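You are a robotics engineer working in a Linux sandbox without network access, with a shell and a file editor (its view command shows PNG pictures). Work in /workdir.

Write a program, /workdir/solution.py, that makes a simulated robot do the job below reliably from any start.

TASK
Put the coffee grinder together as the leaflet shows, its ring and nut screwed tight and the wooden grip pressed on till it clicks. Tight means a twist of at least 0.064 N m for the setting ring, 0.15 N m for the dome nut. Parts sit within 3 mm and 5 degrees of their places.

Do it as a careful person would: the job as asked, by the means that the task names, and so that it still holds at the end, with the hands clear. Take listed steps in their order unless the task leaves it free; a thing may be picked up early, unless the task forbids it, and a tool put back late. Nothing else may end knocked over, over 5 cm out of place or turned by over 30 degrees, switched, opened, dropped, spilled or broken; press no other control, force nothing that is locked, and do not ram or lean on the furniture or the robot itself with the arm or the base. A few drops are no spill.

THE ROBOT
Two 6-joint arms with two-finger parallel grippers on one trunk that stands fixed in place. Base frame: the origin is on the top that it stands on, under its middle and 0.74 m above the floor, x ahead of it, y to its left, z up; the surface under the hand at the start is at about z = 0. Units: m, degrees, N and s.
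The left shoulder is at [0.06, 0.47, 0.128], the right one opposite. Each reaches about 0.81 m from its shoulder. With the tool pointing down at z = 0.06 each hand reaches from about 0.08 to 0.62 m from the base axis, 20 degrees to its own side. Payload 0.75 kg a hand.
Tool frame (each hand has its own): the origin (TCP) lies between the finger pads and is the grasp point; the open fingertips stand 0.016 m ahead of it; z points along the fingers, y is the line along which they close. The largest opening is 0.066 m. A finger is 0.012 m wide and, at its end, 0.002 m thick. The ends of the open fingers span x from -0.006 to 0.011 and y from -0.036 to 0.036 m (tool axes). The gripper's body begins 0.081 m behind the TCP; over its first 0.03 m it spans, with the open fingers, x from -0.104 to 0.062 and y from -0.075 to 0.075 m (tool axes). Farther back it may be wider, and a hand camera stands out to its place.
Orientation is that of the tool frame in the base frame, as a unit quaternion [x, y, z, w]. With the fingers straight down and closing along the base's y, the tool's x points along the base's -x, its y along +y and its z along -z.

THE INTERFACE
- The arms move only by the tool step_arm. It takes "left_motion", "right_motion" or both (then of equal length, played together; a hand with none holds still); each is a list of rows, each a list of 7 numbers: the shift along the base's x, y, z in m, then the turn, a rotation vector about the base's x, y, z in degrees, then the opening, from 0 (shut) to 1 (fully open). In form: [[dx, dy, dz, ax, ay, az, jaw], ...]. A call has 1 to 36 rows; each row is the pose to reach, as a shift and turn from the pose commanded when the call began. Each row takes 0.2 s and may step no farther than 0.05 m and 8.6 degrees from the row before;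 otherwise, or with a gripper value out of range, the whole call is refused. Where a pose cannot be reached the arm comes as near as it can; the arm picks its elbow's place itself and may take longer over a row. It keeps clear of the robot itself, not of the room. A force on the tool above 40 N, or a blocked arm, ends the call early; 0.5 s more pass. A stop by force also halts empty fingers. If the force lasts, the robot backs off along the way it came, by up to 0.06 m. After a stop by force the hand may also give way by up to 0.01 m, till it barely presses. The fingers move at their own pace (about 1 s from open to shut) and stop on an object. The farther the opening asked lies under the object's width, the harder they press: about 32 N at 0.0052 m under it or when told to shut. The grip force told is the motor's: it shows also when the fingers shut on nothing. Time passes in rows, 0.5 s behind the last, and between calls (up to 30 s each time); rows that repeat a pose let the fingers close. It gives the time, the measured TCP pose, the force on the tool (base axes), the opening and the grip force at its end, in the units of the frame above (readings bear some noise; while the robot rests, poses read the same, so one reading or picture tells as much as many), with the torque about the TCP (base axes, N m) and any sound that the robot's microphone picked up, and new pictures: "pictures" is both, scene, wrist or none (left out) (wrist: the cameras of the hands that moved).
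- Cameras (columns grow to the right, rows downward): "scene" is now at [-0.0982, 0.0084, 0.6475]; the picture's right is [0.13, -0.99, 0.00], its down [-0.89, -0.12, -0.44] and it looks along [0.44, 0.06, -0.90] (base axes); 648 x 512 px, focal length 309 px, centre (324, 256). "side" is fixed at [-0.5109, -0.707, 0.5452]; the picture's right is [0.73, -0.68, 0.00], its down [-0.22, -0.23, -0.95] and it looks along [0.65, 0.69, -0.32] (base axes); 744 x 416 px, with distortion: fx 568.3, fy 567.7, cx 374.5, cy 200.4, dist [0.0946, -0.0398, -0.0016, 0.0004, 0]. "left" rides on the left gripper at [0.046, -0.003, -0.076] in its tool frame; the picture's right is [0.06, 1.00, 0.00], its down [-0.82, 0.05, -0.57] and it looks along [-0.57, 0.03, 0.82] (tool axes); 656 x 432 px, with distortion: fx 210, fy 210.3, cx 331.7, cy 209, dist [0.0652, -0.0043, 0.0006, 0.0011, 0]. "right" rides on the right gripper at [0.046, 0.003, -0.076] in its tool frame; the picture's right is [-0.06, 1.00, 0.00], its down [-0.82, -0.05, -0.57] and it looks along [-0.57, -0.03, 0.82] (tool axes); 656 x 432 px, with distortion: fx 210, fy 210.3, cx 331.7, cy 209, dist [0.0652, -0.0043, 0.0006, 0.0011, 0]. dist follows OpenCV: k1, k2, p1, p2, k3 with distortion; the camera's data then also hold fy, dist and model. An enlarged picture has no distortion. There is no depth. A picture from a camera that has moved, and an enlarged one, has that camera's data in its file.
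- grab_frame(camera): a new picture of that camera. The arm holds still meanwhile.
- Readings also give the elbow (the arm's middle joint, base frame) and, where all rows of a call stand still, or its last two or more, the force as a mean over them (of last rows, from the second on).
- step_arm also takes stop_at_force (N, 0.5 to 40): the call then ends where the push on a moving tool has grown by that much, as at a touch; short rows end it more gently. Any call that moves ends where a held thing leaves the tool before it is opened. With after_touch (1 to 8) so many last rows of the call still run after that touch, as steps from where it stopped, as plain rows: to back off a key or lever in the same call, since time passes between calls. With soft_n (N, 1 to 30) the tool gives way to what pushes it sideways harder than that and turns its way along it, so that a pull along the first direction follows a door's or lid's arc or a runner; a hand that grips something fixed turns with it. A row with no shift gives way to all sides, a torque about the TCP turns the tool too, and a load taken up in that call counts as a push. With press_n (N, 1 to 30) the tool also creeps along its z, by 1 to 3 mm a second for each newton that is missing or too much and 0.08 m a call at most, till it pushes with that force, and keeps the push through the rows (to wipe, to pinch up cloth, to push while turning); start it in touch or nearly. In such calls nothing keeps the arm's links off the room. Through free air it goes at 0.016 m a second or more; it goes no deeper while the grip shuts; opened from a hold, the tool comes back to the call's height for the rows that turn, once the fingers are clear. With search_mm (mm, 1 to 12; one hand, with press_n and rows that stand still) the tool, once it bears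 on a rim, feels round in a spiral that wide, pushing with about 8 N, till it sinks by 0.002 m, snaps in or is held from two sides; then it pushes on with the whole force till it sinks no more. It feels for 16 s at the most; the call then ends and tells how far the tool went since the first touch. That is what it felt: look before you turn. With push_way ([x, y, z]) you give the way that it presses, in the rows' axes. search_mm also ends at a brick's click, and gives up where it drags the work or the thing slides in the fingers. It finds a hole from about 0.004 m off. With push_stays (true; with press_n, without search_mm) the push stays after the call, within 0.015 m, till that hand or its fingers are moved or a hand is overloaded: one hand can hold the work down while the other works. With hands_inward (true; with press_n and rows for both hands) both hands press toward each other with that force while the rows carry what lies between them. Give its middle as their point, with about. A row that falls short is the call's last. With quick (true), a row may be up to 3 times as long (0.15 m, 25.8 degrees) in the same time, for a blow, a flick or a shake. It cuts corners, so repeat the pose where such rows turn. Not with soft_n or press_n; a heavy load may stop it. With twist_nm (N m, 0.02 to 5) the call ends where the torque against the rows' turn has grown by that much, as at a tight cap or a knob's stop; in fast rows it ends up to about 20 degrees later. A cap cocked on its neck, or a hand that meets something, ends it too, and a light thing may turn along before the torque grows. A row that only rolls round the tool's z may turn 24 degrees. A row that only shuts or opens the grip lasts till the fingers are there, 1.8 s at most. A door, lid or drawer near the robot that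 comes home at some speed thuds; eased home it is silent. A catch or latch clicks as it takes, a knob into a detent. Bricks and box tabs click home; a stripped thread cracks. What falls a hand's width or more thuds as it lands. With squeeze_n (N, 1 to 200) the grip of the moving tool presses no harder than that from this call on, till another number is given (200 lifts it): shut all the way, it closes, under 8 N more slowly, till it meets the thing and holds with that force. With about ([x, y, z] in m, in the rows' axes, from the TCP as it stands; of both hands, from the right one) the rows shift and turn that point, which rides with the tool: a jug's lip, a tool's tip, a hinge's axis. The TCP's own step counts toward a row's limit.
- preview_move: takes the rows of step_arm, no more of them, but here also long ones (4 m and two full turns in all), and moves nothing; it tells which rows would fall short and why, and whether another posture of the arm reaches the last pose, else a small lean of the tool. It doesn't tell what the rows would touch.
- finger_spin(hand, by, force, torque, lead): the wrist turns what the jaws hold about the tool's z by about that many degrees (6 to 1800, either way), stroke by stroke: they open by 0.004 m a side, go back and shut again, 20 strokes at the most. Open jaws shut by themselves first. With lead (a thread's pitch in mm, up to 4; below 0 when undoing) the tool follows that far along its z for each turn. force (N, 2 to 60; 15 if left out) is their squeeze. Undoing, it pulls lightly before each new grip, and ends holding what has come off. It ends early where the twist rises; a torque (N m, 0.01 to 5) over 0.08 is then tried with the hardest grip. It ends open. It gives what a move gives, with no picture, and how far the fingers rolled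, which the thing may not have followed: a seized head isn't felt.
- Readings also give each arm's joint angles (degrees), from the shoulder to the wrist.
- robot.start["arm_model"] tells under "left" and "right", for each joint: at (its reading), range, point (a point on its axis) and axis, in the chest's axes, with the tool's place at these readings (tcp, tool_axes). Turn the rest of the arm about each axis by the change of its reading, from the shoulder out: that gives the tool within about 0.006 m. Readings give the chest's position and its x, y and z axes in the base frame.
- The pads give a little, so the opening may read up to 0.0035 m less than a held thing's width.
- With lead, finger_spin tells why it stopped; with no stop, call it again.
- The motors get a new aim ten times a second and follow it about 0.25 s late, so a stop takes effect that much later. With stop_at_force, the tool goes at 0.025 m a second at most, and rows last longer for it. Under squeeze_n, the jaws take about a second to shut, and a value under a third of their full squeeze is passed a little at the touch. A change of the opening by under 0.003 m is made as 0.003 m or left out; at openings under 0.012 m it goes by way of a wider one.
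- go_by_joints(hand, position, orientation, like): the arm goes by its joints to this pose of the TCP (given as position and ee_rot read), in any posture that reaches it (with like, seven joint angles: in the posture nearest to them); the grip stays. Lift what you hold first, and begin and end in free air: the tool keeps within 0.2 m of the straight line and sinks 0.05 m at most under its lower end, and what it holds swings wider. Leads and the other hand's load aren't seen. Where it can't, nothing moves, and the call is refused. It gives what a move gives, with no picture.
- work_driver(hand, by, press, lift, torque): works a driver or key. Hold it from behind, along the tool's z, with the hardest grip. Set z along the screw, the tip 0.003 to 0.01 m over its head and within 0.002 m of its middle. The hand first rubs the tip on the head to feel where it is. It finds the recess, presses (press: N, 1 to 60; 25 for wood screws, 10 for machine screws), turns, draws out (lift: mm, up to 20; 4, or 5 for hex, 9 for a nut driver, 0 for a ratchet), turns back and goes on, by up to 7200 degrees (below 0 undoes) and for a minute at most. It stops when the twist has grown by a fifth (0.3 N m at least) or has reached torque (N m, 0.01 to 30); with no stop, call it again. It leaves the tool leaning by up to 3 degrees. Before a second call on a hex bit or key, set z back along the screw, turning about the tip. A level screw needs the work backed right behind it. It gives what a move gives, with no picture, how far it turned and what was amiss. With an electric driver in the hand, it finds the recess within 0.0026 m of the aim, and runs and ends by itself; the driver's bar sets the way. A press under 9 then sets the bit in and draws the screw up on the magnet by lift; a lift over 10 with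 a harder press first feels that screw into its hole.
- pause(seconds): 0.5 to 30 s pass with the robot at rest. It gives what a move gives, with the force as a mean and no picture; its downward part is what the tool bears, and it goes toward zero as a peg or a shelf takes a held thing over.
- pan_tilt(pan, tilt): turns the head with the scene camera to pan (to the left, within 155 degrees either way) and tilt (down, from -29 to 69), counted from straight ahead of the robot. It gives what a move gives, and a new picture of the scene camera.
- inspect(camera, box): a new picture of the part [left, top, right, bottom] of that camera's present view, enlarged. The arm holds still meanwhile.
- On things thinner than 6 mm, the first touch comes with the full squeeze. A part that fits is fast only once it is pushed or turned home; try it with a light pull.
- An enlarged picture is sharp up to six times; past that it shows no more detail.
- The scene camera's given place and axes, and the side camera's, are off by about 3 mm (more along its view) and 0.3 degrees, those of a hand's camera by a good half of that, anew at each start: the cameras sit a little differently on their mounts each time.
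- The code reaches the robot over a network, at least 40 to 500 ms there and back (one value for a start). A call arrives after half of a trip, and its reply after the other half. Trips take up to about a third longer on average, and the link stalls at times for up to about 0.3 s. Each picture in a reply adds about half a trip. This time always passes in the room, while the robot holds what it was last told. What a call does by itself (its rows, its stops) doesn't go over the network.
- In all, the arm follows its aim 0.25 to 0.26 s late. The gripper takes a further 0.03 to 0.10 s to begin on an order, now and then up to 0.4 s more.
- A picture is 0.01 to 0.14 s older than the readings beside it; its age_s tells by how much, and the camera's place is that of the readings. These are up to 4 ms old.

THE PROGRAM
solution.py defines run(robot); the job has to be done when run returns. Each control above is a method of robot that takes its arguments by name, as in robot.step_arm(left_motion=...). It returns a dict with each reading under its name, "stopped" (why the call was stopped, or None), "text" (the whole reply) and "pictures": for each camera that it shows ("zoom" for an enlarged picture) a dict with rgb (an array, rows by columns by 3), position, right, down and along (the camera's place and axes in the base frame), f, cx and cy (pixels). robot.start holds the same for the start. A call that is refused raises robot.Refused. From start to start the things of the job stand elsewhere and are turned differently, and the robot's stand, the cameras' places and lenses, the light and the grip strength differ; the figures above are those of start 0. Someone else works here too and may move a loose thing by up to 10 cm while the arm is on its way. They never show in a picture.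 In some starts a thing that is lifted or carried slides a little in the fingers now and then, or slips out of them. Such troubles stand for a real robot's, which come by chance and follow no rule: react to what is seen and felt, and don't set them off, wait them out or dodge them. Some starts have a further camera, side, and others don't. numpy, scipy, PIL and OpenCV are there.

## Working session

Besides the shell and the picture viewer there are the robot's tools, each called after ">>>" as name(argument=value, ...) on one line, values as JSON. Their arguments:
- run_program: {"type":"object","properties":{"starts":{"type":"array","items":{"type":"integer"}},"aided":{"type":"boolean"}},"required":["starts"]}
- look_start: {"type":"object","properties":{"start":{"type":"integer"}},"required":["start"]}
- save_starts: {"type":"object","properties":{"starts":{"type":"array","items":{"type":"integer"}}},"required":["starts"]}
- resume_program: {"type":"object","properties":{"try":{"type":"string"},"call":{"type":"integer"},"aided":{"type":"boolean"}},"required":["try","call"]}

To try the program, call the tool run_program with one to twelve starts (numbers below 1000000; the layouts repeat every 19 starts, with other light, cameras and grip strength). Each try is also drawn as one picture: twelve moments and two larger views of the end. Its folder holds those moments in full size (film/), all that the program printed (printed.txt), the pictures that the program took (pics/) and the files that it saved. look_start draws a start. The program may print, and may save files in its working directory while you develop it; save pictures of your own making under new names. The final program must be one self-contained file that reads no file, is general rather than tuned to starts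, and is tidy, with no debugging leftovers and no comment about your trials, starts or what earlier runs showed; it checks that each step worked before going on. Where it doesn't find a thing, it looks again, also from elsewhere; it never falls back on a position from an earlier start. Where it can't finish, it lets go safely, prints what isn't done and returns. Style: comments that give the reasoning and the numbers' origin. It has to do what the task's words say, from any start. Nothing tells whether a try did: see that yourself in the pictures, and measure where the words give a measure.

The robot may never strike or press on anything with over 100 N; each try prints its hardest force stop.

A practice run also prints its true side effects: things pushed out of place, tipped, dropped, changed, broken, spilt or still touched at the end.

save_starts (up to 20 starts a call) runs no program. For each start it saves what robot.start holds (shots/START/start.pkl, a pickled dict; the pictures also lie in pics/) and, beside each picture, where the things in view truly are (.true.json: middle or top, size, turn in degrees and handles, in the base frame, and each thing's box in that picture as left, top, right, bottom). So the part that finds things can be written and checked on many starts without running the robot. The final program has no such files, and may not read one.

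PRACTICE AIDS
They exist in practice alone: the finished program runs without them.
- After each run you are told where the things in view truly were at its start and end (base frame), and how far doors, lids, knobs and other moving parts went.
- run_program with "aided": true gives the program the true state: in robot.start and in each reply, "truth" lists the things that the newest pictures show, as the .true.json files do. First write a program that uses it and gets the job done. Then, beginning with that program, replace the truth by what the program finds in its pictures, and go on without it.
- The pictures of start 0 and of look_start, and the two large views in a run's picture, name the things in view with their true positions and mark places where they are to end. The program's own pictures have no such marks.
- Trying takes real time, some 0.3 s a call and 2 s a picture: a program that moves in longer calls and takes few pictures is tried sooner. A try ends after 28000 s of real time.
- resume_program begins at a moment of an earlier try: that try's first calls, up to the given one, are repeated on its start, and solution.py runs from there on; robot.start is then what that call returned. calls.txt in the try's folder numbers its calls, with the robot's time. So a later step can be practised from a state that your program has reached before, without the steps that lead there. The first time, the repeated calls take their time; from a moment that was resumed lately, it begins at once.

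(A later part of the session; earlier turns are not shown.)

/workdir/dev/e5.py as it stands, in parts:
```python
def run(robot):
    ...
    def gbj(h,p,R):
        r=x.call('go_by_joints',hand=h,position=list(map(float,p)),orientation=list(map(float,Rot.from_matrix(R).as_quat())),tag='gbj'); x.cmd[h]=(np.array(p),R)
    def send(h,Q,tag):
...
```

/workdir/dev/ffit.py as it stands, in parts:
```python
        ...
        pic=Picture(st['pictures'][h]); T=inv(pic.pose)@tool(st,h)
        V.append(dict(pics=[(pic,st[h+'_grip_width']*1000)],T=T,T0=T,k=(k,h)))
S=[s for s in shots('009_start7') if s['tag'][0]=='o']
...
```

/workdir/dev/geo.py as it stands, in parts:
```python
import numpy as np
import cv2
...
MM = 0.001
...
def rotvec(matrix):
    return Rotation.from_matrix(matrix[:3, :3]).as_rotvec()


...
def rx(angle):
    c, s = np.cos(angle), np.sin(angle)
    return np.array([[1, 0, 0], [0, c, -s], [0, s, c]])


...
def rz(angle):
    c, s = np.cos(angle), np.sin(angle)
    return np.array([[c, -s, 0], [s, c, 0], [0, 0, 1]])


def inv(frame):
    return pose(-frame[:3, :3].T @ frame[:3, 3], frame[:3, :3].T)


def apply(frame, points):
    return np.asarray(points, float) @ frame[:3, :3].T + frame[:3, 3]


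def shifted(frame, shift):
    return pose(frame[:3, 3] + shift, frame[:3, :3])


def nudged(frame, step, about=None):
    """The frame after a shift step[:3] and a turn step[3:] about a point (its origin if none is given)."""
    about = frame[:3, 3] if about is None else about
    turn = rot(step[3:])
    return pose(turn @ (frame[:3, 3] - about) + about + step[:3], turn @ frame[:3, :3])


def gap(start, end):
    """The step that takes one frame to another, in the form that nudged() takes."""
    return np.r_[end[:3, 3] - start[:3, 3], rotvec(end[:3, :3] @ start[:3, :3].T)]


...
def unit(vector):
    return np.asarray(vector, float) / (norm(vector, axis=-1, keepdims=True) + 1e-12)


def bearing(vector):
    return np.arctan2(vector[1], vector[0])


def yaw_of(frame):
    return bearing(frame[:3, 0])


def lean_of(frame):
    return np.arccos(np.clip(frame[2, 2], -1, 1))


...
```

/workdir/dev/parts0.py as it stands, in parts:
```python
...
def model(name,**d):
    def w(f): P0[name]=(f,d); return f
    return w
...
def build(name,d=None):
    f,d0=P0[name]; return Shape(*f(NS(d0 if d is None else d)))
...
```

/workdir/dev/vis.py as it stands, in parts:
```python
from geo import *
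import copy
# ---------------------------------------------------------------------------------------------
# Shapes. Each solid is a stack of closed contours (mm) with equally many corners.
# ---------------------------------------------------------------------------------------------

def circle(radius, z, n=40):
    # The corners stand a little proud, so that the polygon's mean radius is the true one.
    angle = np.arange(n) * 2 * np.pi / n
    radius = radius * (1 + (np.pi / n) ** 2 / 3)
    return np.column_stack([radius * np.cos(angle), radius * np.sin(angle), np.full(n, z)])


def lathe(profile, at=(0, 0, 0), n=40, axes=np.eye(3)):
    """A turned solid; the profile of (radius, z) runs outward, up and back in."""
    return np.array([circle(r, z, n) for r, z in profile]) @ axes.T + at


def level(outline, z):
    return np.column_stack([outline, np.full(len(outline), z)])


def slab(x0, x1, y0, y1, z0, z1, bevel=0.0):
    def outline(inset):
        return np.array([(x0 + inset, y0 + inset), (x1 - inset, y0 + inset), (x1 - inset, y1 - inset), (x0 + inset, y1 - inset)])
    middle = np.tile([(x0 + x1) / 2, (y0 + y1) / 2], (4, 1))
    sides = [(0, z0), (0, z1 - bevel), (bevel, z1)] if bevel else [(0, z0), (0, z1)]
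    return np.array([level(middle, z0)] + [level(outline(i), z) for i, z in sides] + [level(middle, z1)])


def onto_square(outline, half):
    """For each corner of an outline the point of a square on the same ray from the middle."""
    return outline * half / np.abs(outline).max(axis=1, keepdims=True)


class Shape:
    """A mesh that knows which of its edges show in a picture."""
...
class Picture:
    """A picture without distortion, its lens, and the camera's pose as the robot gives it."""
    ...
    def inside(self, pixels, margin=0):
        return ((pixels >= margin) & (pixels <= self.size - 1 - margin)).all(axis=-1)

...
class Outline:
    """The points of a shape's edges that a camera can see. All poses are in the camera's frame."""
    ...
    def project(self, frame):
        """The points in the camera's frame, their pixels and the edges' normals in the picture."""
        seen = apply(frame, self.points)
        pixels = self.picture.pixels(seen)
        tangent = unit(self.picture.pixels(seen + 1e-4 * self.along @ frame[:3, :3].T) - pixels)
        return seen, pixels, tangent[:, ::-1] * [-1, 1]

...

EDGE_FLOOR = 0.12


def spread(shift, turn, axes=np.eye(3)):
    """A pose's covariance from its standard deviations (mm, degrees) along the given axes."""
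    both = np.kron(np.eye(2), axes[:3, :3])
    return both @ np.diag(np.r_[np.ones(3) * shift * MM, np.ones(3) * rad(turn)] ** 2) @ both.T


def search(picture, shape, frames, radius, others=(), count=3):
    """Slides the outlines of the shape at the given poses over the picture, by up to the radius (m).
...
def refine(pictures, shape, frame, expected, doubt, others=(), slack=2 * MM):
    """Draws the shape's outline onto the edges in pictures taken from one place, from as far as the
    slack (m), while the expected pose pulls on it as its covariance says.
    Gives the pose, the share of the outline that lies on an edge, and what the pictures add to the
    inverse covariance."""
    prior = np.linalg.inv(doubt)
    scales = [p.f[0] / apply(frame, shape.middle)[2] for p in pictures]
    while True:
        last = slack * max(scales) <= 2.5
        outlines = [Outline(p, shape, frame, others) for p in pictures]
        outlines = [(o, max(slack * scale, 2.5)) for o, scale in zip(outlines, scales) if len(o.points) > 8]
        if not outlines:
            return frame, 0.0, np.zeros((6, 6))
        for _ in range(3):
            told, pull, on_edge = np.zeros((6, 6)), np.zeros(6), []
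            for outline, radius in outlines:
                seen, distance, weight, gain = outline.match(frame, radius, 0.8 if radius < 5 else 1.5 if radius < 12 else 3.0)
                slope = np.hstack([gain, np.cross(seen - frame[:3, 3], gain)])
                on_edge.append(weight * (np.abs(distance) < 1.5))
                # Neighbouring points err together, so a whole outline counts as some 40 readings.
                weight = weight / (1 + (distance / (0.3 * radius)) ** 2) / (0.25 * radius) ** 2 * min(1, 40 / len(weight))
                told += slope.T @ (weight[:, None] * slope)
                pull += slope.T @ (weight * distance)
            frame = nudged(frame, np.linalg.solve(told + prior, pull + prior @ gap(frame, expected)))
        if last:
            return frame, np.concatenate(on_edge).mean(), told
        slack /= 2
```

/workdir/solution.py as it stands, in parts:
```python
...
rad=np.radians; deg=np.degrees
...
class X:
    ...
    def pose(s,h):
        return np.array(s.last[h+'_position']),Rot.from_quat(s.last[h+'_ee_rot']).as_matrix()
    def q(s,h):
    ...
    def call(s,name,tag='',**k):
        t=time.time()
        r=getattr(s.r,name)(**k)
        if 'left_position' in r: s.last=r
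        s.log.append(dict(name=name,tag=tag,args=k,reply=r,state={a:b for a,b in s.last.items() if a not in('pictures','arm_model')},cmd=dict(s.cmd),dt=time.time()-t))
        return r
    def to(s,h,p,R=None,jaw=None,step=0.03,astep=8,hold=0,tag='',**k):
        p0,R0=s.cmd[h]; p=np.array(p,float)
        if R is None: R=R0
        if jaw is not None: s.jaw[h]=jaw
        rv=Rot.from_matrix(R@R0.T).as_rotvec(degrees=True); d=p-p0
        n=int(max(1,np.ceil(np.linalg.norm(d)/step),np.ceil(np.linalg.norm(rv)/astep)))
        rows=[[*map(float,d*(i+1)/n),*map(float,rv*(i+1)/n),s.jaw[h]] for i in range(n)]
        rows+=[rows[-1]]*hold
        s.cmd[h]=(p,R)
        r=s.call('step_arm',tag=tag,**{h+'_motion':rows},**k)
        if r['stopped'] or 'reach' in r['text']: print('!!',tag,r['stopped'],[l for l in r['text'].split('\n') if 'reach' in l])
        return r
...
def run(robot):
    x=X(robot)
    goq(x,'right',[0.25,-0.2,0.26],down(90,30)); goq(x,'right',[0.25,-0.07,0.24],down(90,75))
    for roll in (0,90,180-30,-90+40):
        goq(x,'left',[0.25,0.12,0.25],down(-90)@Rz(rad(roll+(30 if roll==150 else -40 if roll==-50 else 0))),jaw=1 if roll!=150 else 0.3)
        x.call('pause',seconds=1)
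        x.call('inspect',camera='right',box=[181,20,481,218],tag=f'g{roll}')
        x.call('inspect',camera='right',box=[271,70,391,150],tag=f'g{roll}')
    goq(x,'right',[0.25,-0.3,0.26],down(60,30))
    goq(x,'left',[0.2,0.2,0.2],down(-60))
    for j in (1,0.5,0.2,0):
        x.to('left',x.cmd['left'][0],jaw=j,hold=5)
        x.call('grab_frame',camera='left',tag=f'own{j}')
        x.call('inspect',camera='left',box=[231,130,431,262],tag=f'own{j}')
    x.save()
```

```bash
cd /workdir/dev; mkdir -p src; cp geo.py src/10_geo.py; tail -n +3 vis.py > src/20_vis.py; cat > src/30_parts.py <<'E'
# ---------------------------------------------------------------------------------------------
# The parts. Sizes (mm) are measured from pictures; each part's origin is the middle of its foot.
# ---------------------------------------------------------------------------------------------

def body_solids():
    notch = np.arcsin(5 / 24)
    angles = np.r_[np.linspace(notch, np.pi / 4, 5), np.linspace(np.pi / 4, 3 * np.pi / 4, 13)[1:-1],
                   np.linspace(3 * np.pi / 4, np.pi - notch, 5)]
    half = np.r_[[(31, -5), (31, 5)], 24 * np.column_stack([np.cos(angles), np.sin(angles)])]
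    pocket = np.r_[half, -half]
    edge = onto_square(pocket, 56)
    top = np.array([level(onto_square(pocket, 40), 74), level(edge, 74), level(edge, 88), level(pocket, 88),
                    level(pocket, 74), level(pocket * 0, 74)])
    pin = [(0, 88), (3, 88), (3, 94.5), (1.7, 97.5), (0, 97.5)]
    return [slab(-59.8, 59.8, -59.8, 59.8, 0, 10), top, slab(-50, -27, -50, 50, 10, 48), slab(27, 50, -50, 50, 10, 48),
            slab(-28, 28, 35, 49.99, 9, 49), slab(-50, 50, -50, 50, 48, 73),
            lathe([(12, 74), (12, 74.2), (6.2, 74.2), (6.2, 74)], n=24), lathe(pin, (0, 40, 0), 12), lathe(pin, (0, -40, 0), 12)]


def drawer_solids():
    def wall(inset):
        return np.array([(-25 + inset, -28 + inset), (25 - inset, -28 + inset), (25 - inset, 56.5 - inset), (-25 + inset, 56.5 - inset)])
    box = np.array([level(wall(0) * 0, 0), level(wall(0), 0), level(wall(0), 36), level(wall(3.2), 36),
                    level(wall(3.2), 5), level(wall(0) * 0, 5)])
    knob = lathe([(0, 34.7), (2.9, 34.7), (2.9, 42), (9, 45), (9, 54), (6, 56), (0, 56)], (0, 0, 22), 20, rx(np.pi / 2))
    return [box, slab(-29.8, 29.8, -34.7, -28, 0, 40), knob]


def burr_solids():
    return [lathe([(16.9, 0), (22, 0), (23, 1), (23, 23), (22, 24), (16.9, 24), (16.9, 0)]),
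            slab(22, 29.4, -3.7, 3.7, 0.2, 8.3), slab(-29.4, -22, -3.7, 3.7, 0.2, 8.3)]


def shaft_solids():
    return [lathe([(0, 0), (4.5, 0), (4.5, 20), (14.85, 20), (14.85, 21.5), (8.5, 42), (4.95, 42), (4.95, 116), (3.95, 117), (0, 117)], n=24),
            slab(-3.4, 3.4, -3.4, 3.4, 117, 124), lathe([(0, 124), (2.95, 124), (2.95, 133), (1.95, 134), (0, 134)], n=20)]


def hopper_solids():
    eyelet = [(3.6, 0), (8, 0), (8, 2.6), (3.6, 2.6), (3.6, 0)]
    return [lathe([(24.1, 0), (28, 0), (28, 11), (37, 21.4), (46.9, 44), (46.9, 46), (45.1, 46), (35, 21.4), (24, 11), (24.1, 10), (24.1, 0)], n=48),
            lathe([(5.4, 32), (10.8, 32), (10.8, 52), (7.1, 52), (7.1, 60), (5.4, 60), (5.4, 32)], n=28),
            slab(9, 43.4, -4.8, 4.8, 38.6, 44.8), slab(-43.4, -9, -4.8, 4.8, 38.6, 44.8),
            lathe(eyelet, (0, 40, 0), 20), lathe(eyelet, (0, -40, 0), 20), slab(-5, 5, 26, 35, 0, 2.6), slab(-5, 5, -35, -26, 0, 2.6)]


def tube(inner, outer, height):
    return lathe([(inner, 0), (outer, 0), (outer, height), (inner, height), (inner, 0)], n=32)


def crank_solids():
    hub = circle(12, 0, 32)[:, :2]
    hole = onto_square(hub, 3.9)
    return [np.array([level(hole, 0), level(hub, 0), level(hub, 8), level(hole, 8), level(hole, 0)]), slab(10, 76, -5.5, 5.5, 0.3, 7.8),
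            lathe([(0, 0), (10.8, 0), (10.8, 7.9), (0, 7.9)], (85, 0, 0), 32),
            lathe([(0, 7.9), (3.4, 7.9), (3.4, 23.3), (2.4, 24.8), (0, 24.8)], (85, 0, 0), 16)]


def board_solids():
    return [slab(-54.8, 54.8, -109.7, 109.7, 0, 8), lathe([(0, 8), (14.7, 8), (14.7, 28), (0, 28)], (25, 80, 0), 24),
            lathe([(0, 8), (4.3, 8), (4.3, 20), (0, 20)], (-30, 80, 0), 16), slab(10, 40, -7, 1, 8, 16), slab(10, 40, -84, -76, 8, 16)]


def post(radius, z0, z1, x=0, y=0):
    """Obstacles are upright blocks with rounded corners: middle, half size and the corners' radius."""
    return np.array([x, y, (z0 + z1) / 2, radius, radius, (z1 - z0) / 2, radius]) * MM


def block(x0, x1, y0, y1, z0, z1):
    return np.array([(x0 + x1) / 2, (y0 + y1) / 2, (z0 + z1) / 2, (x1 - x0) / 2, (y1 - y0) / 2, (z1 - z0) / 2, 0]) * MM


class Part:
    """A thing's look and bulk, and how it is held: the point that comes between the fingertips, its
    width there, and the ways that the hand may face (degrees from the part's x; any, if none are given)."""

    def __init__(self, name, solids, blocks, hold=(0, 0, 0), width=0, facings=None, repeats=0):
        self.name, self.shape, self.blocks = name, Shape(*solids), np.array(blocks)
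        self.hold, self.width, self.facings = np.array(hold) * MM, width * MM, facings
        self.repeats = repeats  # how often it looks the same in one turn; 0 for a round part
        corners = np.unique(np.round(self.shape.corners / (4 * MM)), axis=0, return_index=True)[1]
        self.hull = self.shape.corners[corners[::1 + len(corners) // 120]]

    def __repr__(self):
        return self.name


BODY = Part('grinder body', body_solids(), [block(-60, 60, -60, 60, 0, 10), block(-56, 56, -56, 56, 0, 88), post(3, 88, 98, y=40), post(3, 88, 98, y=-40)],
            repeats=1)
DRAWER = Part('grounds drawer', drawer_solids(), [block(-25, 25, -28, 56.5, 0, 36), block(-30, 30, -35, -28, 0, 40), block(-9, 9, -56, -35, 13, 31)],
              (0, -8, 18), 50, (90, -90), repeats=1)
BURR = Part('ring burr', burr_solids(), [post(23, 0, 24), block(-29.5, 29.5, -4, 4, 0, 8.5)], (0, 0, 17.5), 46, repeats=2)
SHAFT = Part('burr shaft', shaft_solids(), [post(5, 0, 134), post(15, 20, 42)], (0, 0, 100), 10, repeats=4)
SPRING = Part('spring', [tube(6.4, 7.8, 23.5)], [post(8, 0, 24)], (0, 0, 16), 16)
HOPPER = Part('copper hopper', hopper_solids(), [post(47, 0, 46), post(11, 32, 52), post(7, 52, 60)], (0, 0, 40), 21.6, (0, 180), repeats=2)
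RING = Part('setting ring', [lathe([(7.5, 0), (15.5, 0), (15.5, 10.2), (12.9, 10.2), (12.9, 13), (5.95, 13), (5.95, 10.5), (7.5, 10), (7.5, 0)], n=32)],
            [post(15.5, 0, 13)], (0, 0, 3), 31)
WASHER = Part('star washer', [tube(5.96, 11.3, 4)] + [slab(11, 14.1, -1.66, 1.66, 0, 4) @ rz(k * np.pi / 4).T for k in range(8)],
              [post(14.2, 0, 4)], (0, 0, 0.5), 27, np.arange(8) * 45 + 22.5, repeats=8)
SPACER = Part('spacer', [lathe([(6.3, 0), (8.95, 0), (8.95, 12.1), (8.55, 12.5), (6.3, 12.5), (5.5, 11.7), (5.5, 0.8), (6.3, 0)], n=32)],
              [post(9, 0, 13)], (0, 0, 4), 18)
CRANK = Part('crank', crank_solids(), [post(12, 0, 8), block(0, 85, -5.5, 5.5, 0, 8), post(11, 0, 8, x=85), post(3.5, 8, 25, x=85)],
             (28, 0, 2.5), 11, (0, 180), repeats=1)
NUT = Part('dome nut', [lathe([(0, 0), (12.8, 0), (12.8, 10), (11.3, 10.5), (9.8, 11), (9, 14), (6, 17.3), (0, 19)], n=32)],
           [post(13, 0, 19)], (0, 0, 3), 25.6)
GRIP = Part('wooden grip', [lathe([(0, 0), (9, 0), (8.7, 10), (15.1, 19.5), (15.1, 28), (11, 34), (6, 36), (0, 36)], n=32)],
            [post(9, 0, 12), post(15.5, 12, 36)], (0, 0, 20), 30.2)
BOARD = Part('parts board', board_solids(), [block(-55, 55, -110, 110, 0, 8), post(15, 8, 29, 25, 80), post(4.5, 8, 24, -30, 80), post(8, 8, 18, -30, 20),
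                                             post(4.5, 8, 28, -30, 20), block(10, 40, -7, 1, 8, 16), block(10, 40, -84, -76, 8, 16)], repeats=1)
LEAFLET = Part('grinder leaflet', [slab(-210, 210, -96, 96, 0, 265)], [block(-210, 210, -96, 96, 0, 265)], repeats=1)
PARTS = [BODY, DRAWER, BURR, SHAFT, SPRING, HOPPER, RING, WASHER, SPACER, CRANK, NUT, GRIP]


def finger_section(z, opening):
    """A finger's cross section (mm, tool frame). It is a wedge, and its inner face falls back behind the tip."""
    back = 16 - z
    inner, outer = opening / MM / 2 + 0.1 * back, opening / MM / 2 + min(0.62 + 0.48 * back, 34)
    x0, x1 = -1.5 - 0.36 * back, 8.6 + 0.19 * back + 0.5 * max(back - 60, 0)
    return np.array([(x0, inner, z), (x1, inner, z), (x1, outer, z), (x0, outer, z)])


def fingers(opening, length=90):
    sections = [finger_section(16 - back, opening) for back in sorted({length, min(length, 60), 0}, reverse=True)]
    solid = np.array(sections + [np.tile(sections[-1].mean(axis=0), (4, 1))])
    return Shape(solid, (solid * [1, -1, 1])[:, ::-1])
E
cat > src/40_belief.py <<'E'
# ---------------------------------------------------------------------------------------------
# What is known, and how well
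# ---------------------------------------------------------------------------------------------

class Noting(dict):
    """Values that note which of them are read."""

    def __init__(self, values):
        super().__init__(values)
        self.read = set()

    def __getitem__(self, key):
        self.read.add(key)
        return super().__getitem__(key)


class Belief:
    """An extended Kalman filter over named poses and six-vectors. The parts, the cameras' mounts and
    the arms' errors are all in it, so each picture of a part also calibrates the arm that took it."""

    def __init__(self):
        self.values, self.slots, self.cov = {}, {}, np.zeros((0, 0))

    def put(self, key, value, cov):
        if key not in self.slots:
            self.slots[key] = slice(len(self.cov), len(self.cov) + 6)
            self.cov = np.pad(self.cov, (0, 6))
        slot = self.slots[key]
        self.values[key] = value
        self.cov[slot, :] = self.cov[:, slot] = 0
        self.cov[slot, slot] = cov

    def loosen(self, key, cov):
        self.cov[self.slots[key], self.slots[key]] += cov

    @staticmethod
    def moved(value, step):
        return nudged(value, step) if value.ndim == 2 else value + step

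    def linear(self, function):
        """The pose that the function makes of the values, and how it changes with them."""
        values = Noting(self.values)
        frame, slope = function(values), np.zeros((6, len(self.cov)))
        for key in values.read:
            steps = [function({**self.values, key: self.moved(self.values[key], step)}) for step in np.eye(6) * 1e-4]
            slope[:, self.slots[key]] = np.transpose([gap(frame, step) for step in steps]) / 1e-4
        return frame, slope

    def expect(self, function):
        frame, slope = self.linear(function)
        return frame, slope @ self.cov @ slope.T

    def derive(self, key, function):
        """Replaces a pose by a function of the values, as when a part changes hands."""
        frame, slope = self.linear(function)
        slot, shared = self.slots[key], slope @ self.cov
        self.values[key] = frame
        self.cov[slot, :], self.cov[:, slot] = shared, shared.T
        self.cov[slot, slot] = shared @ slope.T

    def learn(self, function, seen, told, pull=np.zeros(6), slop=np.zeros((6, 6))):
        """Takes in that the function's pose is near the one seen, with the inverse covariance told.
        The pull is the likelihood's gradient there, and the slop what the function leaves out."""
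        before, change = self.values, np.zeros(len(self.cov))
        for _ in range(3):
            frame, slope = self.linear(function)
            gain = self.cov @ slope.T @ np.linalg.inv(np.eye(6) + told @ (slope @ self.cov @ slope.T + slop))
            change = gain @ (told @ (gap(frame, seen) + slope @ change) + pull)
            self.values = {key: self.moved(value, change[self.slots[key]]) for key, value in before.items()}
        self.cov = self.cov - gain @ told @ slope @ self.cov
        self.cov = (self.cov + self.cov.T) / 2
E
python3 - <<'E'
import re
p='/workdir/dev/src/20_vis.py'; s=open(p).read()
s=s.replace("""def gap(start""","""def gap(start""")
s=s.replace("""                weight = weight / (1 + (distance / (0.3 * radius)) ** 2) / (0.25 * radius) ** 2 * min(1, 40 / len(weight))
""","""                noise = (0.25 * radius) ** 2 + (SHAPE_ERROR * max(scales)) ** 2
                weight = weight / (1 + (distance / (0.3 * radius)) ** 2) / noise * min(1, 40 / len(weight))
""")
s=s.replace("EDGE_FLOOR = 0.12\n","EDGE_FLOOR = 0.12\nSHAPE_ERROR = 0.2 * MM\n")
open(p,'w').write(s)
p='/workdir/dev/src/10_geo.py'; s=open(p).read()
s=s.replace("import numpy as np","import copy\nimport itertools\n\nimport numpy as np")
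s=s.replace("""    return Rotation.from_matrix(matrix[:3, :3]).as_rotvec()
""","""    sine = np.array([matrix[2, 1] - matrix[1, 2], matrix[0, 2] - matrix[2, 0], matrix[1, 0] - matrix[0, 1]]) / 2
    if np.trace(matrix[:3, :3]) > 2.999:  # the filter asks for very many tiny turns
        return sine
    return Rotation.from_matrix(matrix[:3, :3]).as_rotvec()
""")
open(p,'w').write(s)
E
```

```text
(no output)
```

```bash
cd /workdir/dev; cat > src/50_arm.py <<'E'
# ---------------------------------------------------------------------------------------------
# The arms
# ---------------------------------------------------------------------------------------------

# Link lengths (m) and joint ranges from the arm model. The ranges are cut by a few degrees,
# since the aims lead the joints.
UPPER_ARM, FOREARM, HAND = np.array([0.06, 0, 0.3]), 0.3, 0.1997
LOWEST, HIGHEST = rad([-170, -100, 20, -170, 8, -162]), rad([170, 66, 172, 170, 120, 162])
WIDEST = 0.066
GRIP_POINT = np.array([0.0025, 0, 0.0145])  # in the tool frame, just behind the middle of the fingertips
CAMERA_PLACE = {'left': (0.0465, -0.0028, -0.0761), 'right': (0.0464, 0.0028, -0.0761)}


class Trouble(Exception):
    """A step didn't go as planned."""


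def hand_at(point, facing, lean=0.0):
    """The tool's pose with the fingertips at a point, pointing down but leaning the way it faces.
    The hand's camera is at its back and looks that way."""
    axes = rz(facing) @ ry(np.pi - lean)
    return pose(point - axes @ GRIP_POINT, axes)


def hand_balls(opening):
    """The hand as balls (x, y, z, radius) in the tool frame."""
    balls = []
    for z in (16, 10, 2, -8, -20, -34, -48, -62, -76):
        corners = finger_section(z, opening)
        for x, y, _ in np.r_[corners, (corners[::2] + corners[1::2]) / 2]:
            balls += [(x, y, z, 0), (x, -y, z, 0)]
    balls += [(x, y, -96, 15) for x in (-20, 20) for y in range(-63, 64, 21)]  # the rail
    balls += [(x, y, -100, 19) for x in (-85, -60, -35) for y in (-10, 10)] + [(-75, 0, -135, 30)]  # the bracket
    balls += [(46, 0, -84, 20)] + [(0, 0, z, 42) for z in (-130, -165, -200)]  # the camera and the wrist
    return np.array(balls) * MM


class Arm:
    """One arm. Its joints are read with errors of several degrees, which the belief learns; poses here are true ones."""

    def __init__(self, cell, name):
        self.cell, self.name, self.side = cell, name, -1 if name == 'left' else 1
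        self.shoulder = np.array([0.06, -0.47 * self.side, 0.128])
        self.command, self.command_known = self.reading(), False
        self.opening, self.load = WIDEST, None
        self.trim = np.zeros((2, 6))
        camera = Picture(cell.robot.start['pictures'][name]).pose
        self.mount = pose(CAMERA_PLACE[name], (inv(self.reading()) @ camera)[:3, :3])
        self.picture_offsets = [gap(camera @ inv(self.mount), self.reading())]
        cell.belief.put(name + ' joints', np.zeros(6), np.diag(rad([0.5, 0.5, 0.5, 2.5, 3, 2.5]) ** 2))
        cell.belief.put(name + ' base', np.eye(4), spread([9, 9, 4], 0.05))
        cell.belief.put(name + ' camera', self.mount, spread(1.7, 0.2))

    def __repr__(self):
        return self.name + ' hand'

    # Kinematics

    def links(self, q):
        """The elbow's place and the tool's pose."""
        heading = rz(self.side * q[0])
        elbow = self.shoulder + heading @ ry(q[1]) @ UPPER_ARM
        forearm = heading @ ry(q[1] + q[2])
        axes = forearm @ rz(self.side * q[3]) @ ry(q[4]) @ rz(self.side * q[5])
        return elbow, pose(elbow + FOREARM * forearm[:, 2] + HAND * axes[:, 2], axes)

    def solve(self, frame):
        """The joint angles for a pose, with the elbow up. Out of reach the arm is stretched."""
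        wrist = frame[:3, 3] - HAND * frame[:3, 2] - self.shoulder
        upper, crook = norm(UPPER_ARM), np.arctan2(UPPER_ARM[0], UPPER_ARM[2])
        bend = np.arccos(np.clip((wrist @ wrist - upper ** 2 - FOREARM ** 2) / (2 * upper * FOREARM), -1, 1))
        rise = np.arctan2(norm(wrist[:2]), wrist[2]) - np.arctan2(FOREARM * np.sin(bend), upper + FOREARM * np.cos(bend))
        rest = (rz(bearing(wrist)) @ ry(rise + bend)).T @ frame[:3, :3]
        return np.array([self.side * bearing(wrist), rise - crook, bend + crook, self.side * bearing(rest[:2, 2]),
                         np.arccos(np.clip(rest[2, 2], -1, 1)), self.side * np.arctan2(rest[2, 1], -rest[2, 0])])

    def reading(self):
        now = self.cell.readings
        return pose(now[self.name + '_position'], Rotation.from_quat(now[self.name + '_ee_rot']).as_matrix())

    def joints(self):
        return self.solve(self.reading())

    def width(self):
        return self.cell.readings[self.name + '_grip_width']

    def tool(self, q=None, values=None):
        values = self.cell.belief.values if values is None else values
        q = self.joints() if q is None else q
        return values[self.name + ' base'] @ self.links(q + values[self.name + ' joints'])[1]

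    def joints_for(self, frame):
        values = self.cell.belief.values
        return self.solve(inv(values[self.name + ' base']) @ frame) - values[self.name + ' joints']

    def reaches(self, frame):
        q = self.joints_for(frame)
        return bool(np.all((q > LOWEST) & (q < HIGHEST)))

    def balls(self, q, opening, load=None):
        """The forearm, the hand and what it holds (a part and its pose in the hand) as balls in the room."""
        balls = hand_balls(round(opening, 3))
        if load:
            balls = np.r_[balls, np.column_stack([apply(load[1], load[0].hull), np.zeros(len(load[0].hull))])]
        tool, elbow = self.tool(q), self.links(q)[0]
        forearm = np.linspace(apply(tool, (0, 0, -HAND)), elbow, 7)[1:]
        return np.r_[np.column_stack([apply(tool, balls[:, :3]), balls[:, 3]]), np.column_stack([forearm, np.full(6, 0.032)])]

    def carried(self):
        return (self.load, self.cell.belief.values[self.load]) if self.load else None

    # Motion

    def lag(self, q, ways):
        """How far each joint comes to rest from its aim after moving up (1), down (-1) or not at all.
        Sag and friction grow with the weight on the shoulder and the elbow; the trim is learned on the way."""
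        out = 0.06 * np.cos(q[1]) + 0.3 * np.sin(q[1]) + 0.3 * np.sin(q[1] + q[2])
        fore = 0.3 * np.sin(q[1] + q[2])
        sag = rad([0, 0.33 + 1.95 * out, 1.3 * fore, 0, 0, 0])
        friction = rad([0.18, 0.17 + 1.95 * out, 0.12 + 1.1 * fore, 0.17, 0.28, 0.25])
        return sag - ways * friction + (self.trim[0] * (1 + ways) + self.trim[1] * (1 - ways)) / 2

    def send(self, frames, **options):
        """Commands the poses in turn. Tells whether the arm went through them all."""
        dense = [self.command]
        for frame in frames:
            start, step = dense[-1], gap(dense[-1], frame)
            count = int(max(norm(step[:3]) / 0.048, norm(step[3:]) / rad(8.4))) + 1
            dense += [nudged(start, step * (k + 1) / count) for k in range(count)]
        for first in range(1, len(dense), 21):  # less than half a turn in one call
            chunk = dense[first:first + 21]
            steps = [gap(self.command, frame) for frame in chunk]
            rows = [[*step[:3].tolist(), *deg(step[3:]).tolist(), float(self.opening / WIDEST)] for step in steps]
            reply = self.cell.call('step_arm', **{self.name + '_motion': rows}, **options)
            self.command = chunk[-1]
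            if reply['stopped'] or 'out of reach' in reply['text']:
                self.command, self.command_known = self.reading(), False
                return False
        return True

    def follow(self, path, free=True, **options):
        """Takes the joints along a path, each aim leading its joint by the lag. At the end the aims
        go to where the joints carry no friction, or they would creep on."""
        start = at = self.joints()
        ways, aims = np.zeros(6), []
        for q in path:
            moves = np.abs(q - at) > rad(0.05)
            ways, at = np.where(moves, np.sign(q - at), ways), np.where(moves, q, at)
            aims.append(at - self.lag(at, ways))
        aims += [aims[-1]] * 2 + [at - self.lag(at, 0)]
        done = self.send([self.links(q)[1] for q in aims], **options)
        if done and free:
            # A joint that didn't get going tells only that its lag is at least the miss.
            miss = np.clip(self.joints() - at, -rad(1), rad(1)) * np.abs(ways)
            self.trim += miss * np.array([0.3 + 0.15 * ways, 0.3 - 0.15 * ways])
        return done

    def line(self, frame, speed=0.1, **options):
        """Goes straight to a pose."""
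        start = self.tool()
        step = gap(start, frame)
        count = int(max(norm(step[:3]) / (0.2 * speed), norm(step[3:]) / rad(6))) + 1
        path = [self.joints_for(nudged(start, step * (k + 1) / count)) for k in range(count)]
        if np.any(np.abs(np.diff([self.joints()] + path, axis=0)) > rad(40)) or np.any((path < LOWEST - rad(5)) | (path > HIGHEST + rad(3))):
            raise Trouble(f'the {self} cannot go straight there')
        return self.follow(path, **options)

    def miss(self, frame, point=GRIP_POINT):
        """How far a point of the tool is from where it would be at the given pose."""
        return apply(self.tool(), point) - apply(frame, point)

    def settle(self, frame, within, point=GRIP_POINT, height=1.5 * MM, tries=6):
        """Every move ends about half a millimetre off at random, so it is repeated till it is good."""
        for _ in range(tries):
            miss = self.miss(frame, point)
            if norm(miss[:2]) < within and abs(miss[2]) < height and norm(gap(self.tool(), frame)[3:]) < rad(0.8):
                return True
            if not self.line(frame):
                raise Trouble(f'the {self} met something')
        return False

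    def grip(self, opening, **options):
        self.opening = float(np.clip(opening, 0, WIDEST))
        self.send([self.command] * 2, **options)

    def resume(self):
        """After a stop the commanded pose isn't known well; a move by joints sets it anew."""
        if not self.command_known:
            q = self.joints()
            frame = self.links(q - self.lag(q, 0))[1]
            like = deg(np.insert(q, 2, 0)).tolist()
            try:
                self.cell.call('go_by_joints', hand=self.name, position=frame[:3, 3].tolist(),
                               orientation=Rotation.from_matrix(frame[:3, :3]).as_quat().tolist(), like=like)
                self.command, self.command_known = frame, True
            except self.cell.robot.Refused:
                pass

    # Finding a way

    def room(self, path, opening=None, load=None, without=()):
        """The least distance to anything at each of the joint angles."""
        opening = self.width() if opening is None else opening
        return self.cell.distance(np.array([self.balls(q, opening, load or self.carried()) for q in path]), self, without)

    def raised(self, q, height):
        """The joint angles with the tool lifted to a height, drawn in as far as that takes."""
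        frame = self.tool(q)
        frame[2, 3] = max(frame[2, 3], height)
        inward = np.r_[unit((self.shoulder - frame[:3, 3])[:2]), 0]
        for back in np.arange(0, 0.3, 0.03):
            if self.reaches(shifted(frame, inward * back)):
                return self.joints_for(shifted(frame, inward * back))
        return q

    def between(self, corners):
        """Joint angles along the corners, in steps that fit a row."""
        path = []
        for a, b in zip(corners, corners[1:]):
            marks = [self.links(q)[1] for q in np.linspace(a, b, 7)]
            steps = np.array([gap(*pair) for pair in zip(marks, marks[1:])])
            count = int(6 * max(norm(steps[:, :3], axis=1).max() / 0.042, norm(steps[:, 3:], axis=1).max() / rad(8))) + 1
            path += list(np.linspace(a, b, count + 1)[1:]) if np.abs(a - b).max() > 1e-6 else []
        return path or [corners[-1]]

    def way_to(self, goal):
        """The lowest way over everything. Near its ends it may be as tight as they are."""
        start = self.joints()
        ends = self.room([start, goal])
        places = [self.tool(q)[:3, 3] for q in (start, goal)]
        best = (-np.inf, None)
        for height, inward in itertools.product((0, 0.1, 0.14, 0.18, 0.22, 0.26, 0.3, 0.34, 0.38), (False, True)):
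            corners = [start, self.raised(start, height), self.raised(goal, height), goal]
            if inward:
                corners.insert(2, np.r_[corners[2][0], corners[1][1:]] if corners[1][1] < corners[2][1] else np.r_[corners[1][0], corners[2][1:]])
            path = self.between(corners)
            checks = np.array([q for pair in zip([start] + path, path) for q in np.linspace(*pair, 3)[1:]])
            passed = np.array([self.tool(q)[:3, 3] for q in checks])
            needed = np.min([end - 3 * MM + 0.08 * norm(passed - place, axis=1) for end, place in zip(ends, places)], axis=0)
            spare = np.min(self.room(checks) - np.minimum(needed, 0.025))
            if spare >= 0:
                return path
            best = max(best, (spare, path), key=lambda item: item[0])
        if best[0] < -0.012:
            raise Trouble(f'the {self} finds no free way')
        return best[1]

    def travel(self, frame, opening=None):
        """Goes to a pose through free air."""
        if not self.reaches(frame):
            raise Trouble(f'the {self} does not reach there')
        self.resume()
        path = self.way_to(self.joints_for(frame))
        if opening is not None:
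            self.opening = min(opening, WIDEST)
        before = path[-2] if len(path) > 1 else self.joints()
        if not self.follow(path[:-1] + [before + (path[-1] - before) * share for share in (0.6, 0.9, 1)]):
            raise Trouble(f'the {self} was stopped on its way')

    def park(self):
        """Swings the hand out to its own side, where it hides nothing from the head."""
        heading = -self.side * rad(50)
        frame = hand_at(self.shoulder + rz(heading) @ (0.27, 0, 0.15), heading)
        if norm(self.miss(frame)) > 0.05:
            self.travel(frame)
E
cat > src/60_cell.py <<'E'
# ---------------------------------------------------------------------------------------------
# The table, and looking at it
# ---------------------------------------------------------------------------------------------

# The robot's own bulk: the head's mast, which leans back, and the foot of each arm.
ROBOT_BLOCKS = np.array([post(54, 0, 35), post(40, 35, 80), post(26, 80, 200, x=-15), post(28, 200, 330, x=-35), post(28, 330, 500, x=-58)]
                        + [b for y in (470, -470) for b in (post(100, 0, 20, 60, y), post(68, 20, 165, 60, y), block(-140, 0, y - 55, y + 55, 0, 75))])


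def block_distance(points, blocks):
    """From points to the nearest of the blocks; negative inside."""
    beyond = np.abs(points[..., None, :] - blocks[:, :3]) - blocks[:, 3:6]
    flat = beyond[..., :2] + blocks[:, 6:]
    flat = norm(np.maximum(flat, 0), axis=-1) + np.minimum(flat.max(axis=-1), 0) - blocks[:, 6]
    return (np.hypot(np.maximum(flat, 0), np.maximum(beyond[..., 2], 0)) + np.minimum(np.maximum(flat, beyond[..., 2]), 0)).min(axis=-1)


class Cell:
    """The robot with what it knows of its table."""

    def __init__(self, robot):
        self.robot, self.readings, self.belief = robot, robot.start, Belief()
        self.belief.put('scene camera', np.eye(4), spread([2, 2, 4], 0.3))
        self.lenses = {name: {key: value for key, value in data.items() if key != 'rgb'} | {'size': np.array(data['rgb'].shape[1::-1])}
                       for name, data in robot.start['pictures'].items()}
        self.head = Picture(robot.start['pictures']['scene']).pose
        self.left, self.right = self.arms = Arm(self, 'left'), Arm(self, 'right')
        self.carriers = {}  # for each part that has been found: the arm or part that its pose is counted from, or None
        self.clutter = np.zeros((0, 7))
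        self.fresh = True

    def call(self, name, **arguments):
        reply = getattr(self.robot, name)(**arguments)
        self.fresh = 'left_position' in reply
        if self.fresh:
            self.readings = reply
        return reply

    # Where things are

    def frame_of(self, thing, values=None, joints=None):
        """The pose of a part, of an arm's tool or, for None, of the room."""
        values = self.belief.values if values is None else values
        if thing is None:
            return np.eye(4)
        if thing in self.arms:
            return thing.tool((joints or {}).get(thing), values)
        return self.frame_of(self.carriers[thing], values, joints) @ values[thing]

    def note(self, part, frame, doubt):
        self.carriers[part] = None
        self.belief.put(part, frame, doubt)

    def hand_over(self, part, carrier, doubt):
        """From now on the part rides with the carrier. The doubt, in the room's axes, is what the change adds."""
        joints = {arm: arm.joints() for arm in self.arms}
        self.belief.derive(part, lambda values: inv(self.frame_of(carrier, values, joints)) @ self.frame_of(part, values, joints))
        self.carriers[part] = carrier
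        both = np.kron(np.eye(2), self.frame_of(carrier)[:3, :3])
        self.belief.loosen(part, both.T @ doubt @ both)
        for arm in self.arms:
            arm.load = next((held for held, by in self.carriers.items() if by is arm), None)

    def presume(self, part, frame, shift, turn):
        """Takes in that the part is near a pose on its carrier, within so many mm and degrees."""
        self.belief.learn(lambda values: values[part], frame, np.linalg.inv(spread(shift, turn)))

    def distance(self, balls, arm, without=()):
        """For each set of balls the least distance to the table, the things on it and the robot."""
        points, radii = balls[..., :3], balls[..., 3]
        least = np.minimum(points[..., 2], block_distance(points, np.r_[ROBOT_BLOCKS, self.clutter]))
        low, high = points.min(axis=(0, 1)) - 0.08, points.max(axis=(0, 1)) + 0.08
        for part, carrier in self.carriers.items():
            frame = self.frame_of(part)
            middle = apply(frame, part.shape.middle)
            if carrier is not arm and part not in without and norm(middle - np.clip(middle, low, high)) < part.shape.reach:
                least = np.minimum(least, block_distance(apply(inv(frame), points), part.blocks))
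        for other in self.arms:
            if other is not arm and other not in without:
                theirs = other.balls(other.joints(), other.width())
                theirs = theirs[np.all((theirs[:, :3] > low) & (theirs[:, :3] < high), axis=1)][::-1][:120]
                if len(theirs):
                    least = np.minimum(least, (norm(points[..., None, :] - theirs[:, :3], axis=-1) - theirs[:, 3]).min(axis=-1))
        return (least - radii).min(axis=-1)

    # Looking

    def eye(self, arm, picture=None):
        """A camera's true pose as a function of the belief's values: the head's, or that on an arm."""
        if arm is None:
            given = picture.pose if picture else self.head
            return lambda values: given @ values['scene camera']
        q = self.joints_at(arm, picture)[arm]
        return lambda values: arm.tool(q, values) @ values[arm.name + ' camera']

    def joints_at(self, arm, picture):
        """Both arms' joints when a picture was taken. A hand's camera tells its arm's pose more finely than the readings do."""
        joints = {each: each.joints() for each in self.arms}
        if arm and picture:
            joints[arm] = arm.solve(nudged(picture.pose @ inv(arm.mount), np.median(arm.picture_offsets, axis=0)))
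        return joints

    def picture(self, arm, points=None, margin=0.0):
        """A picture, enlarged to the given points of the room if there are any. None if they are out of view."""
        name = arm.name if arm else 'scene'
        fresh = self.fresh
        if points is None:
            data = self.call('grab_frame', camera=name)['pictures'][name]
        else:
            lens, seen = self.lenses[name], apply(inv(self.eye(arm)(self.belief.values)), points)
            if seen[:, 2].min() < 0.01:
                return None
            flat = seen[:, :2] / seen[:, 2:]
            flat = flat * (1 + lens.get('dist', [0])[0] * np.sum(flat ** 2, axis=1, keepdims=True))
            pixels = flat * lens['f'] + (lens['cx'], lens['cy'])
            spare = margin * lens['f'] / seen[:, 2].mean() + 2
            low, high = np.maximum(pixels.min(axis=0) - spare, 0), np.minimum(pixels.max(axis=0) + spare, lens['size'])
            if np.any(high - low < 6):
                return None
            half = lens['size'] / 2 * max(1 / 6, np.max((high - low) / lens['size']))
            middle = np.clip((low + high) / 2, half, lens['size'] - half)
            data = self.call('inspect', camera=name, box=np.round(np.r_[middle - half, middle + half]).astype(int).tolist())['pictures']['zoom']
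        picture = Picture(data)
        if arm and fresh:
            arm.picture_offsets.append(gap(picture.pose @ inv(arm.mount), arm.reading()))
        return picture

    def in_front(self, part, eye, joints):
        """What may hide the part, with its pose in the camera's frame."""
        back, others = inv(eye), []
        things = [(other.shape, self.frame_of(other, None, joints)) for other in self.carriers if other not in (part, LEAFLET)]
        things += [(fingers(round(arm.width(), 4)), arm.tool(joints[arm])) for arm in self.arms]
        middle = apply(back @ self.frame_of(part, None, joints), part.shape.middle)
        for shape, frame in things:
            theirs = apply(back @ frame, shape.middle)
            along = np.clip(theirs @ unit(middle), 0, norm(middle) + part.shape.reach)
            if norm(theirs - along * unit(middle)) < shape.reach + part.shape.reach * along / norm(middle):
                others.append((shape, back @ frame))
        return others

    def fit(self, arm, picture, part, least=0.45, learn=True):
        """Fits a part in a picture, as far from its expected pose as the doubt allows. Gives the share of
        its outline that was found, and learns from the fit if that is at least as given."""
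        eye, joints = self.eye(arm, picture), self.joints_at(arm, picture)

        def view(values):
            return inv(eye(values)) @ self.frame_of(part, values, joints)

        expected, doubt = self.belief.expect(view)
        slop = spread(0.03, 0.03) if self.carriers[part] is arm else spread(0.2, 0.1)
        doubt = doubt + slop
        others = self.in_front(part, eye(self.belief.values), joints)
        ray, axis = unit(expected[:3, 3]), expected[:3, 2]
        depth = np.sqrt(ray @ doubt[:3, :3] @ ray)
        aside = np.sqrt(max(np.trace(doubt[:3, :3]) - depth ** 2, 0) / 2)
        turn = np.sqrt(axis @ doubt[3:, 3:] @ axis)
        tilt = np.sqrt(max(np.trace(doubt[3:, 3:]) - turn ** 2, 0) / 2)
        slack = np.clip(3 * (aside + max(tilt, turn * bool(part.repeats)) * part.shape.reach), 0.7 * MM, 1.2 * MM + 0.05 * part.shape.reach)
        starts = [expected]
        if aside > 0.4 * MM:
            depths = steps_within(2.5 * depth, 0.05 * norm(expected[:3, 3]))
            turns = steps_within(min(2.5 * turn, np.pi / part.repeats), min(rad(12), 3 * MM / norm(part.shape.size[:2] / 2))) if part.repeats else [0]
            guesses = [shifted(expected @ pose(axes=rz(angle)), ray * further) for further in depths for angle in turns]
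            starts += [frame for _, frame in search(picture, part.shape, guesses, 3.5 * aside + MM, others)]
        fits = []
        for start in starts:
            frame, score, told = refine([picture], part.shape, start, expected, doubt, others, slack)
            step = gap(expected, frame)
            surprise = step @ np.linalg.solve(doubt, step)
            fits.append((score - max(surprise - 12, 0) / 100, frame, told, np.linalg.solve(doubt, step), surprise))
        score, frame, told, pull, surprise = max(fits, key=lambda item: item[0])
        self.last_fit = (arm, picture, part, frame, expected, others, score, surprise, aside)
        if learn and score >= least:
            self.belief.learn(view, frame, told, pull, slop)
        return score

    def look(self, arm, part, *more, least=0.45):
        """Takes an enlarged picture of a part and fits it there. Tells whether it was seen."""
        frame, doubt = self.belief.expect(lambda values: inv(self.eye(arm)(values)) @ self.frame_of(part, values))
        points = np.concatenate([apply(self.frame_of(each), each.hull) for each in (part, *more)])
        picture = self.picture(arm, points, 3 * np.sqrt(np.linalg.eigvalsh(doubt[:3, :3])[-1]) + 3 * MM)
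        if picture is None:
            return False
        seen = self.fit(arm, picture, part, least) >= least
        for each in more:
            self.fit(arm, picture, each)
        return seen

    def learn_mount(self, arm):
        """The fingers show where a hand's camera sits."""
        shape = fingers(arm.width(), 45)
        picture = self.picture(arm, apply(arm.tool(), shape.corners[shape.corners[:, 2] > 0]), 0.012)

        def view(values):
            return inv(values[arm.name + ' camera'])

        expected, doubt = self.belief.expect(view)
        starts = [expected] + [frame for _, frame in search(picture, shape, [expected], 6 * MM)]
        frame, score, told = max((refine([picture], shape, start, expected, doubt, slack=3 * MM) for start in starts), key=lambda fit: fit[1])
        self.last_fit = (arm, picture, Part('fingers', [slab(0, 1, 0, 1, 0, 1)], []), frame, expected, (), score, 0, 0)
        self.last_fit[2].shape = shape
        if score > 0.5:
            self.belief.learn(view, frame, told, np.linalg.solve(doubt, gap(expected, frame)), spread(0.2, 0.05))


def steps_within(limit, step):
    count = int(limit / step + 0.5)
    return np.arange(-count, count + 1) * step
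E
sed -i 's/^def hand_balls/@functools.cache\ndef hand_balls/' src/50_arm.py; sed -i 's/^def fingers(/@functools.cache\ndef fingers(/' src/30_parts.py; sed -i 's/^import itertools/import functools\nimport itertools/' src/10_geo.py
cat > hooks.py <<'E'
# ---- development hooks ----
import pickle, time, os, base64, zlib, traceback
np.set_printoptions(precision=2, suppress=True, linewidth=200)
DEV = dict(n=0, log=[], truth={}, calls=0, cell=None, t0=time.time())
def log(*a):
    c = DEV['cell']
    DEV['log'].append(f"[{DEV['calls']}|{c.readings['t'] if c else 0:.0f}] " + ' '.join(str(x) for x in a))
    with open('log.txt', 'a') as f: f.write(DEV['log'][-1] + '\n')
_call = Cell.call
def call(self, name, **k):
    DEV['cell'] = self
    r = _call(self, name, **k); DEV['calls'] += 1
    for t in r.get('truth') or []: DEV['truth'][t['name']] = dict(t, at=DEV['calls'])
    extra = [l for l in r['text'].split('\n') if not l.startswith(('t:', 'left_', 'right_', 'chest', 'head pan', 'left joints allow', 'right joints allow', 'truth')) and 'times; it has' not in l and l.strip()]
    if name in ('grab_frame', 'pan_tilt'): extra = []
    if extra or r.get('stopped'): log('  >>', name, r.get('stopped'), ' | '.join(extra)[:400])
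    return r
Cell.call = call
def overlay(self, tag=''):
    arm, pic, part, frame, expected, others, score, surprise, aside = self.last_fit
    im = pic.rgb.copy()
    for fr, col in ((expected, (255, 255, 0)), (frame, (255, 0, 255))):
        o = Outline(pic, part.shape, fr, others, step=5 if col[1] else 3, most=3000)
        if len(o.points):
            for u, v in np.round(o.project(fr)[1]).astype(int): im[v, u] = col
    DEV['n'] += 1; name = f"f{DEV['calls']:04d}_{DEV['n'] % 10}_{arm.name[0] if arm else 's'}_{part.name.split()[-1]}.jpg"
    cv2.imwrite(name, im[..., ::-1], [1, 92])
    g = gap(expected, frame)
    log(f"  fit {arm.name if arm else 'scene'} {part.name} {score:.2f} chi {surprise:.0f} sd {aside * 1000:.1f} d {(g[:3] * 1000).round(1)} {deg(g[3:]).round(1)} {name}")
_fit = Cell.fit
def fit(self, *a, **k):
    s = _fit(self, *a, **k); overlay(self); return s
Cell.fit = fit
_lm = Cell.learn_mount
def learn_mount(self, arm): _lm(self, arm); overlay(self)
Cell.learn_mount = learn_mount
def true_frame(part):
    t = DEV['truth'][part.name]; T = pose(t['centre'], rz(rad(t['yaw'])))
    T[:3, 3] -= T[:3, :3] @ (part.shape.middle * [1, 1, 0]); T[2, 3] = t['foot_top_z'][0]
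    return T
def tell(cell, *parts):
    for p in parts:
        f = cell.frame_of(p); t = DEV['truth'].get(p.name)
        s = f"{p.name}: believed {(f[:3, 3] * 1000).round(1)} yaw {deg(yaw_of(f)):.1f} lean {deg(lean_of(f)):.1f}"
        if t: s += f" | true({t['at']}) {(true_frame(p)[:3, 3] * 1000).round(1)} yaw {t['yaw']} tilt {t['tilt']} top {t['foot_top_z'][1]}"
        log(s)
def snap(cell, name, arm=None, part=None, margin=0.01):
    pic = cell.picture(arm) if part is None else cell.picture(arm, apply(cell.frame_of(part), part.hull), margin)
    if pic is not None: cv2.imwrite(f"s{DEV['calls']:04d}_{name}.jpg", pic.rgb[..., ::-1], [1, 92])
THINGS = lambda: {p.name: p for p in PARTS + [BOARD, LEAFLET]}
class Pk(pickle.Pickler):
    def persistent_id(self, o):
        if isinstance(o, Part) and o.name in THINGS(): return o.name
        if o is DEV['cell'].robot: return 'robot'
        if isinstance(o, type) and o.__name__ in globals() and globals()[o.__name__] is o and o.__module__ == Cell.__module__: return 'class ' + o.__name__
def checkpoint(cell, name, extra=None):
    keep = cell.readings; cell.readings = {k: v for k, v in keep.items() if k not in ('pictures', 'arm_model')}; cell.last_fit = None
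    with open(f'ck_{name}.pkl', 'wb') as f: Pk(f).dump((cell, DEV['calls'], DEV['truth'], extra))
    cell.readings = keep; log('checkpoint', name)
def restore(robot, blob):
    import io
    class Un(pickle.Unpickler):
        def persistent_load(self, i): return robot if i == 'robot' else globals()[i[6:]] if i.startswith('class ') else THINGS()[i]
    cell, DEV['calls'], DEV['truth'], extra = Un(io.BytesIO(zlib.decompress(base64.b64decode(blob)))).load()
    DEV['cell'] = cell
    return cell, extra
E
cat > build.py <<'E'
import sys,glob,base64,zlib
# build.py [experiment.py] [checkpoint.pkl]   |  build.py final
src='\n\n'.join(open(f).read().strip('\n')+'\n' for f in sorted(glob.glob('/workdir/dev/src/*.py')))
if sys.argv[1]!='final':
    src+='\n\n'+open('/workdir/dev/hooks.py').read()
    if len(sys.argv)>2: src+='\nBLOB = %r\n'%base64.b64encode(zlib.compress(open(sys.argv[2],'rb').read()))
    else: src+='\nBLOB = None\n'
    src+='\n'+open(sys.argv[1]).read()
compile(src,'solution.py','exec'); open('/workdir/solution.py','w').write(src); print(src.count('\n'),'lines')
E
```

```text
(no output)
```

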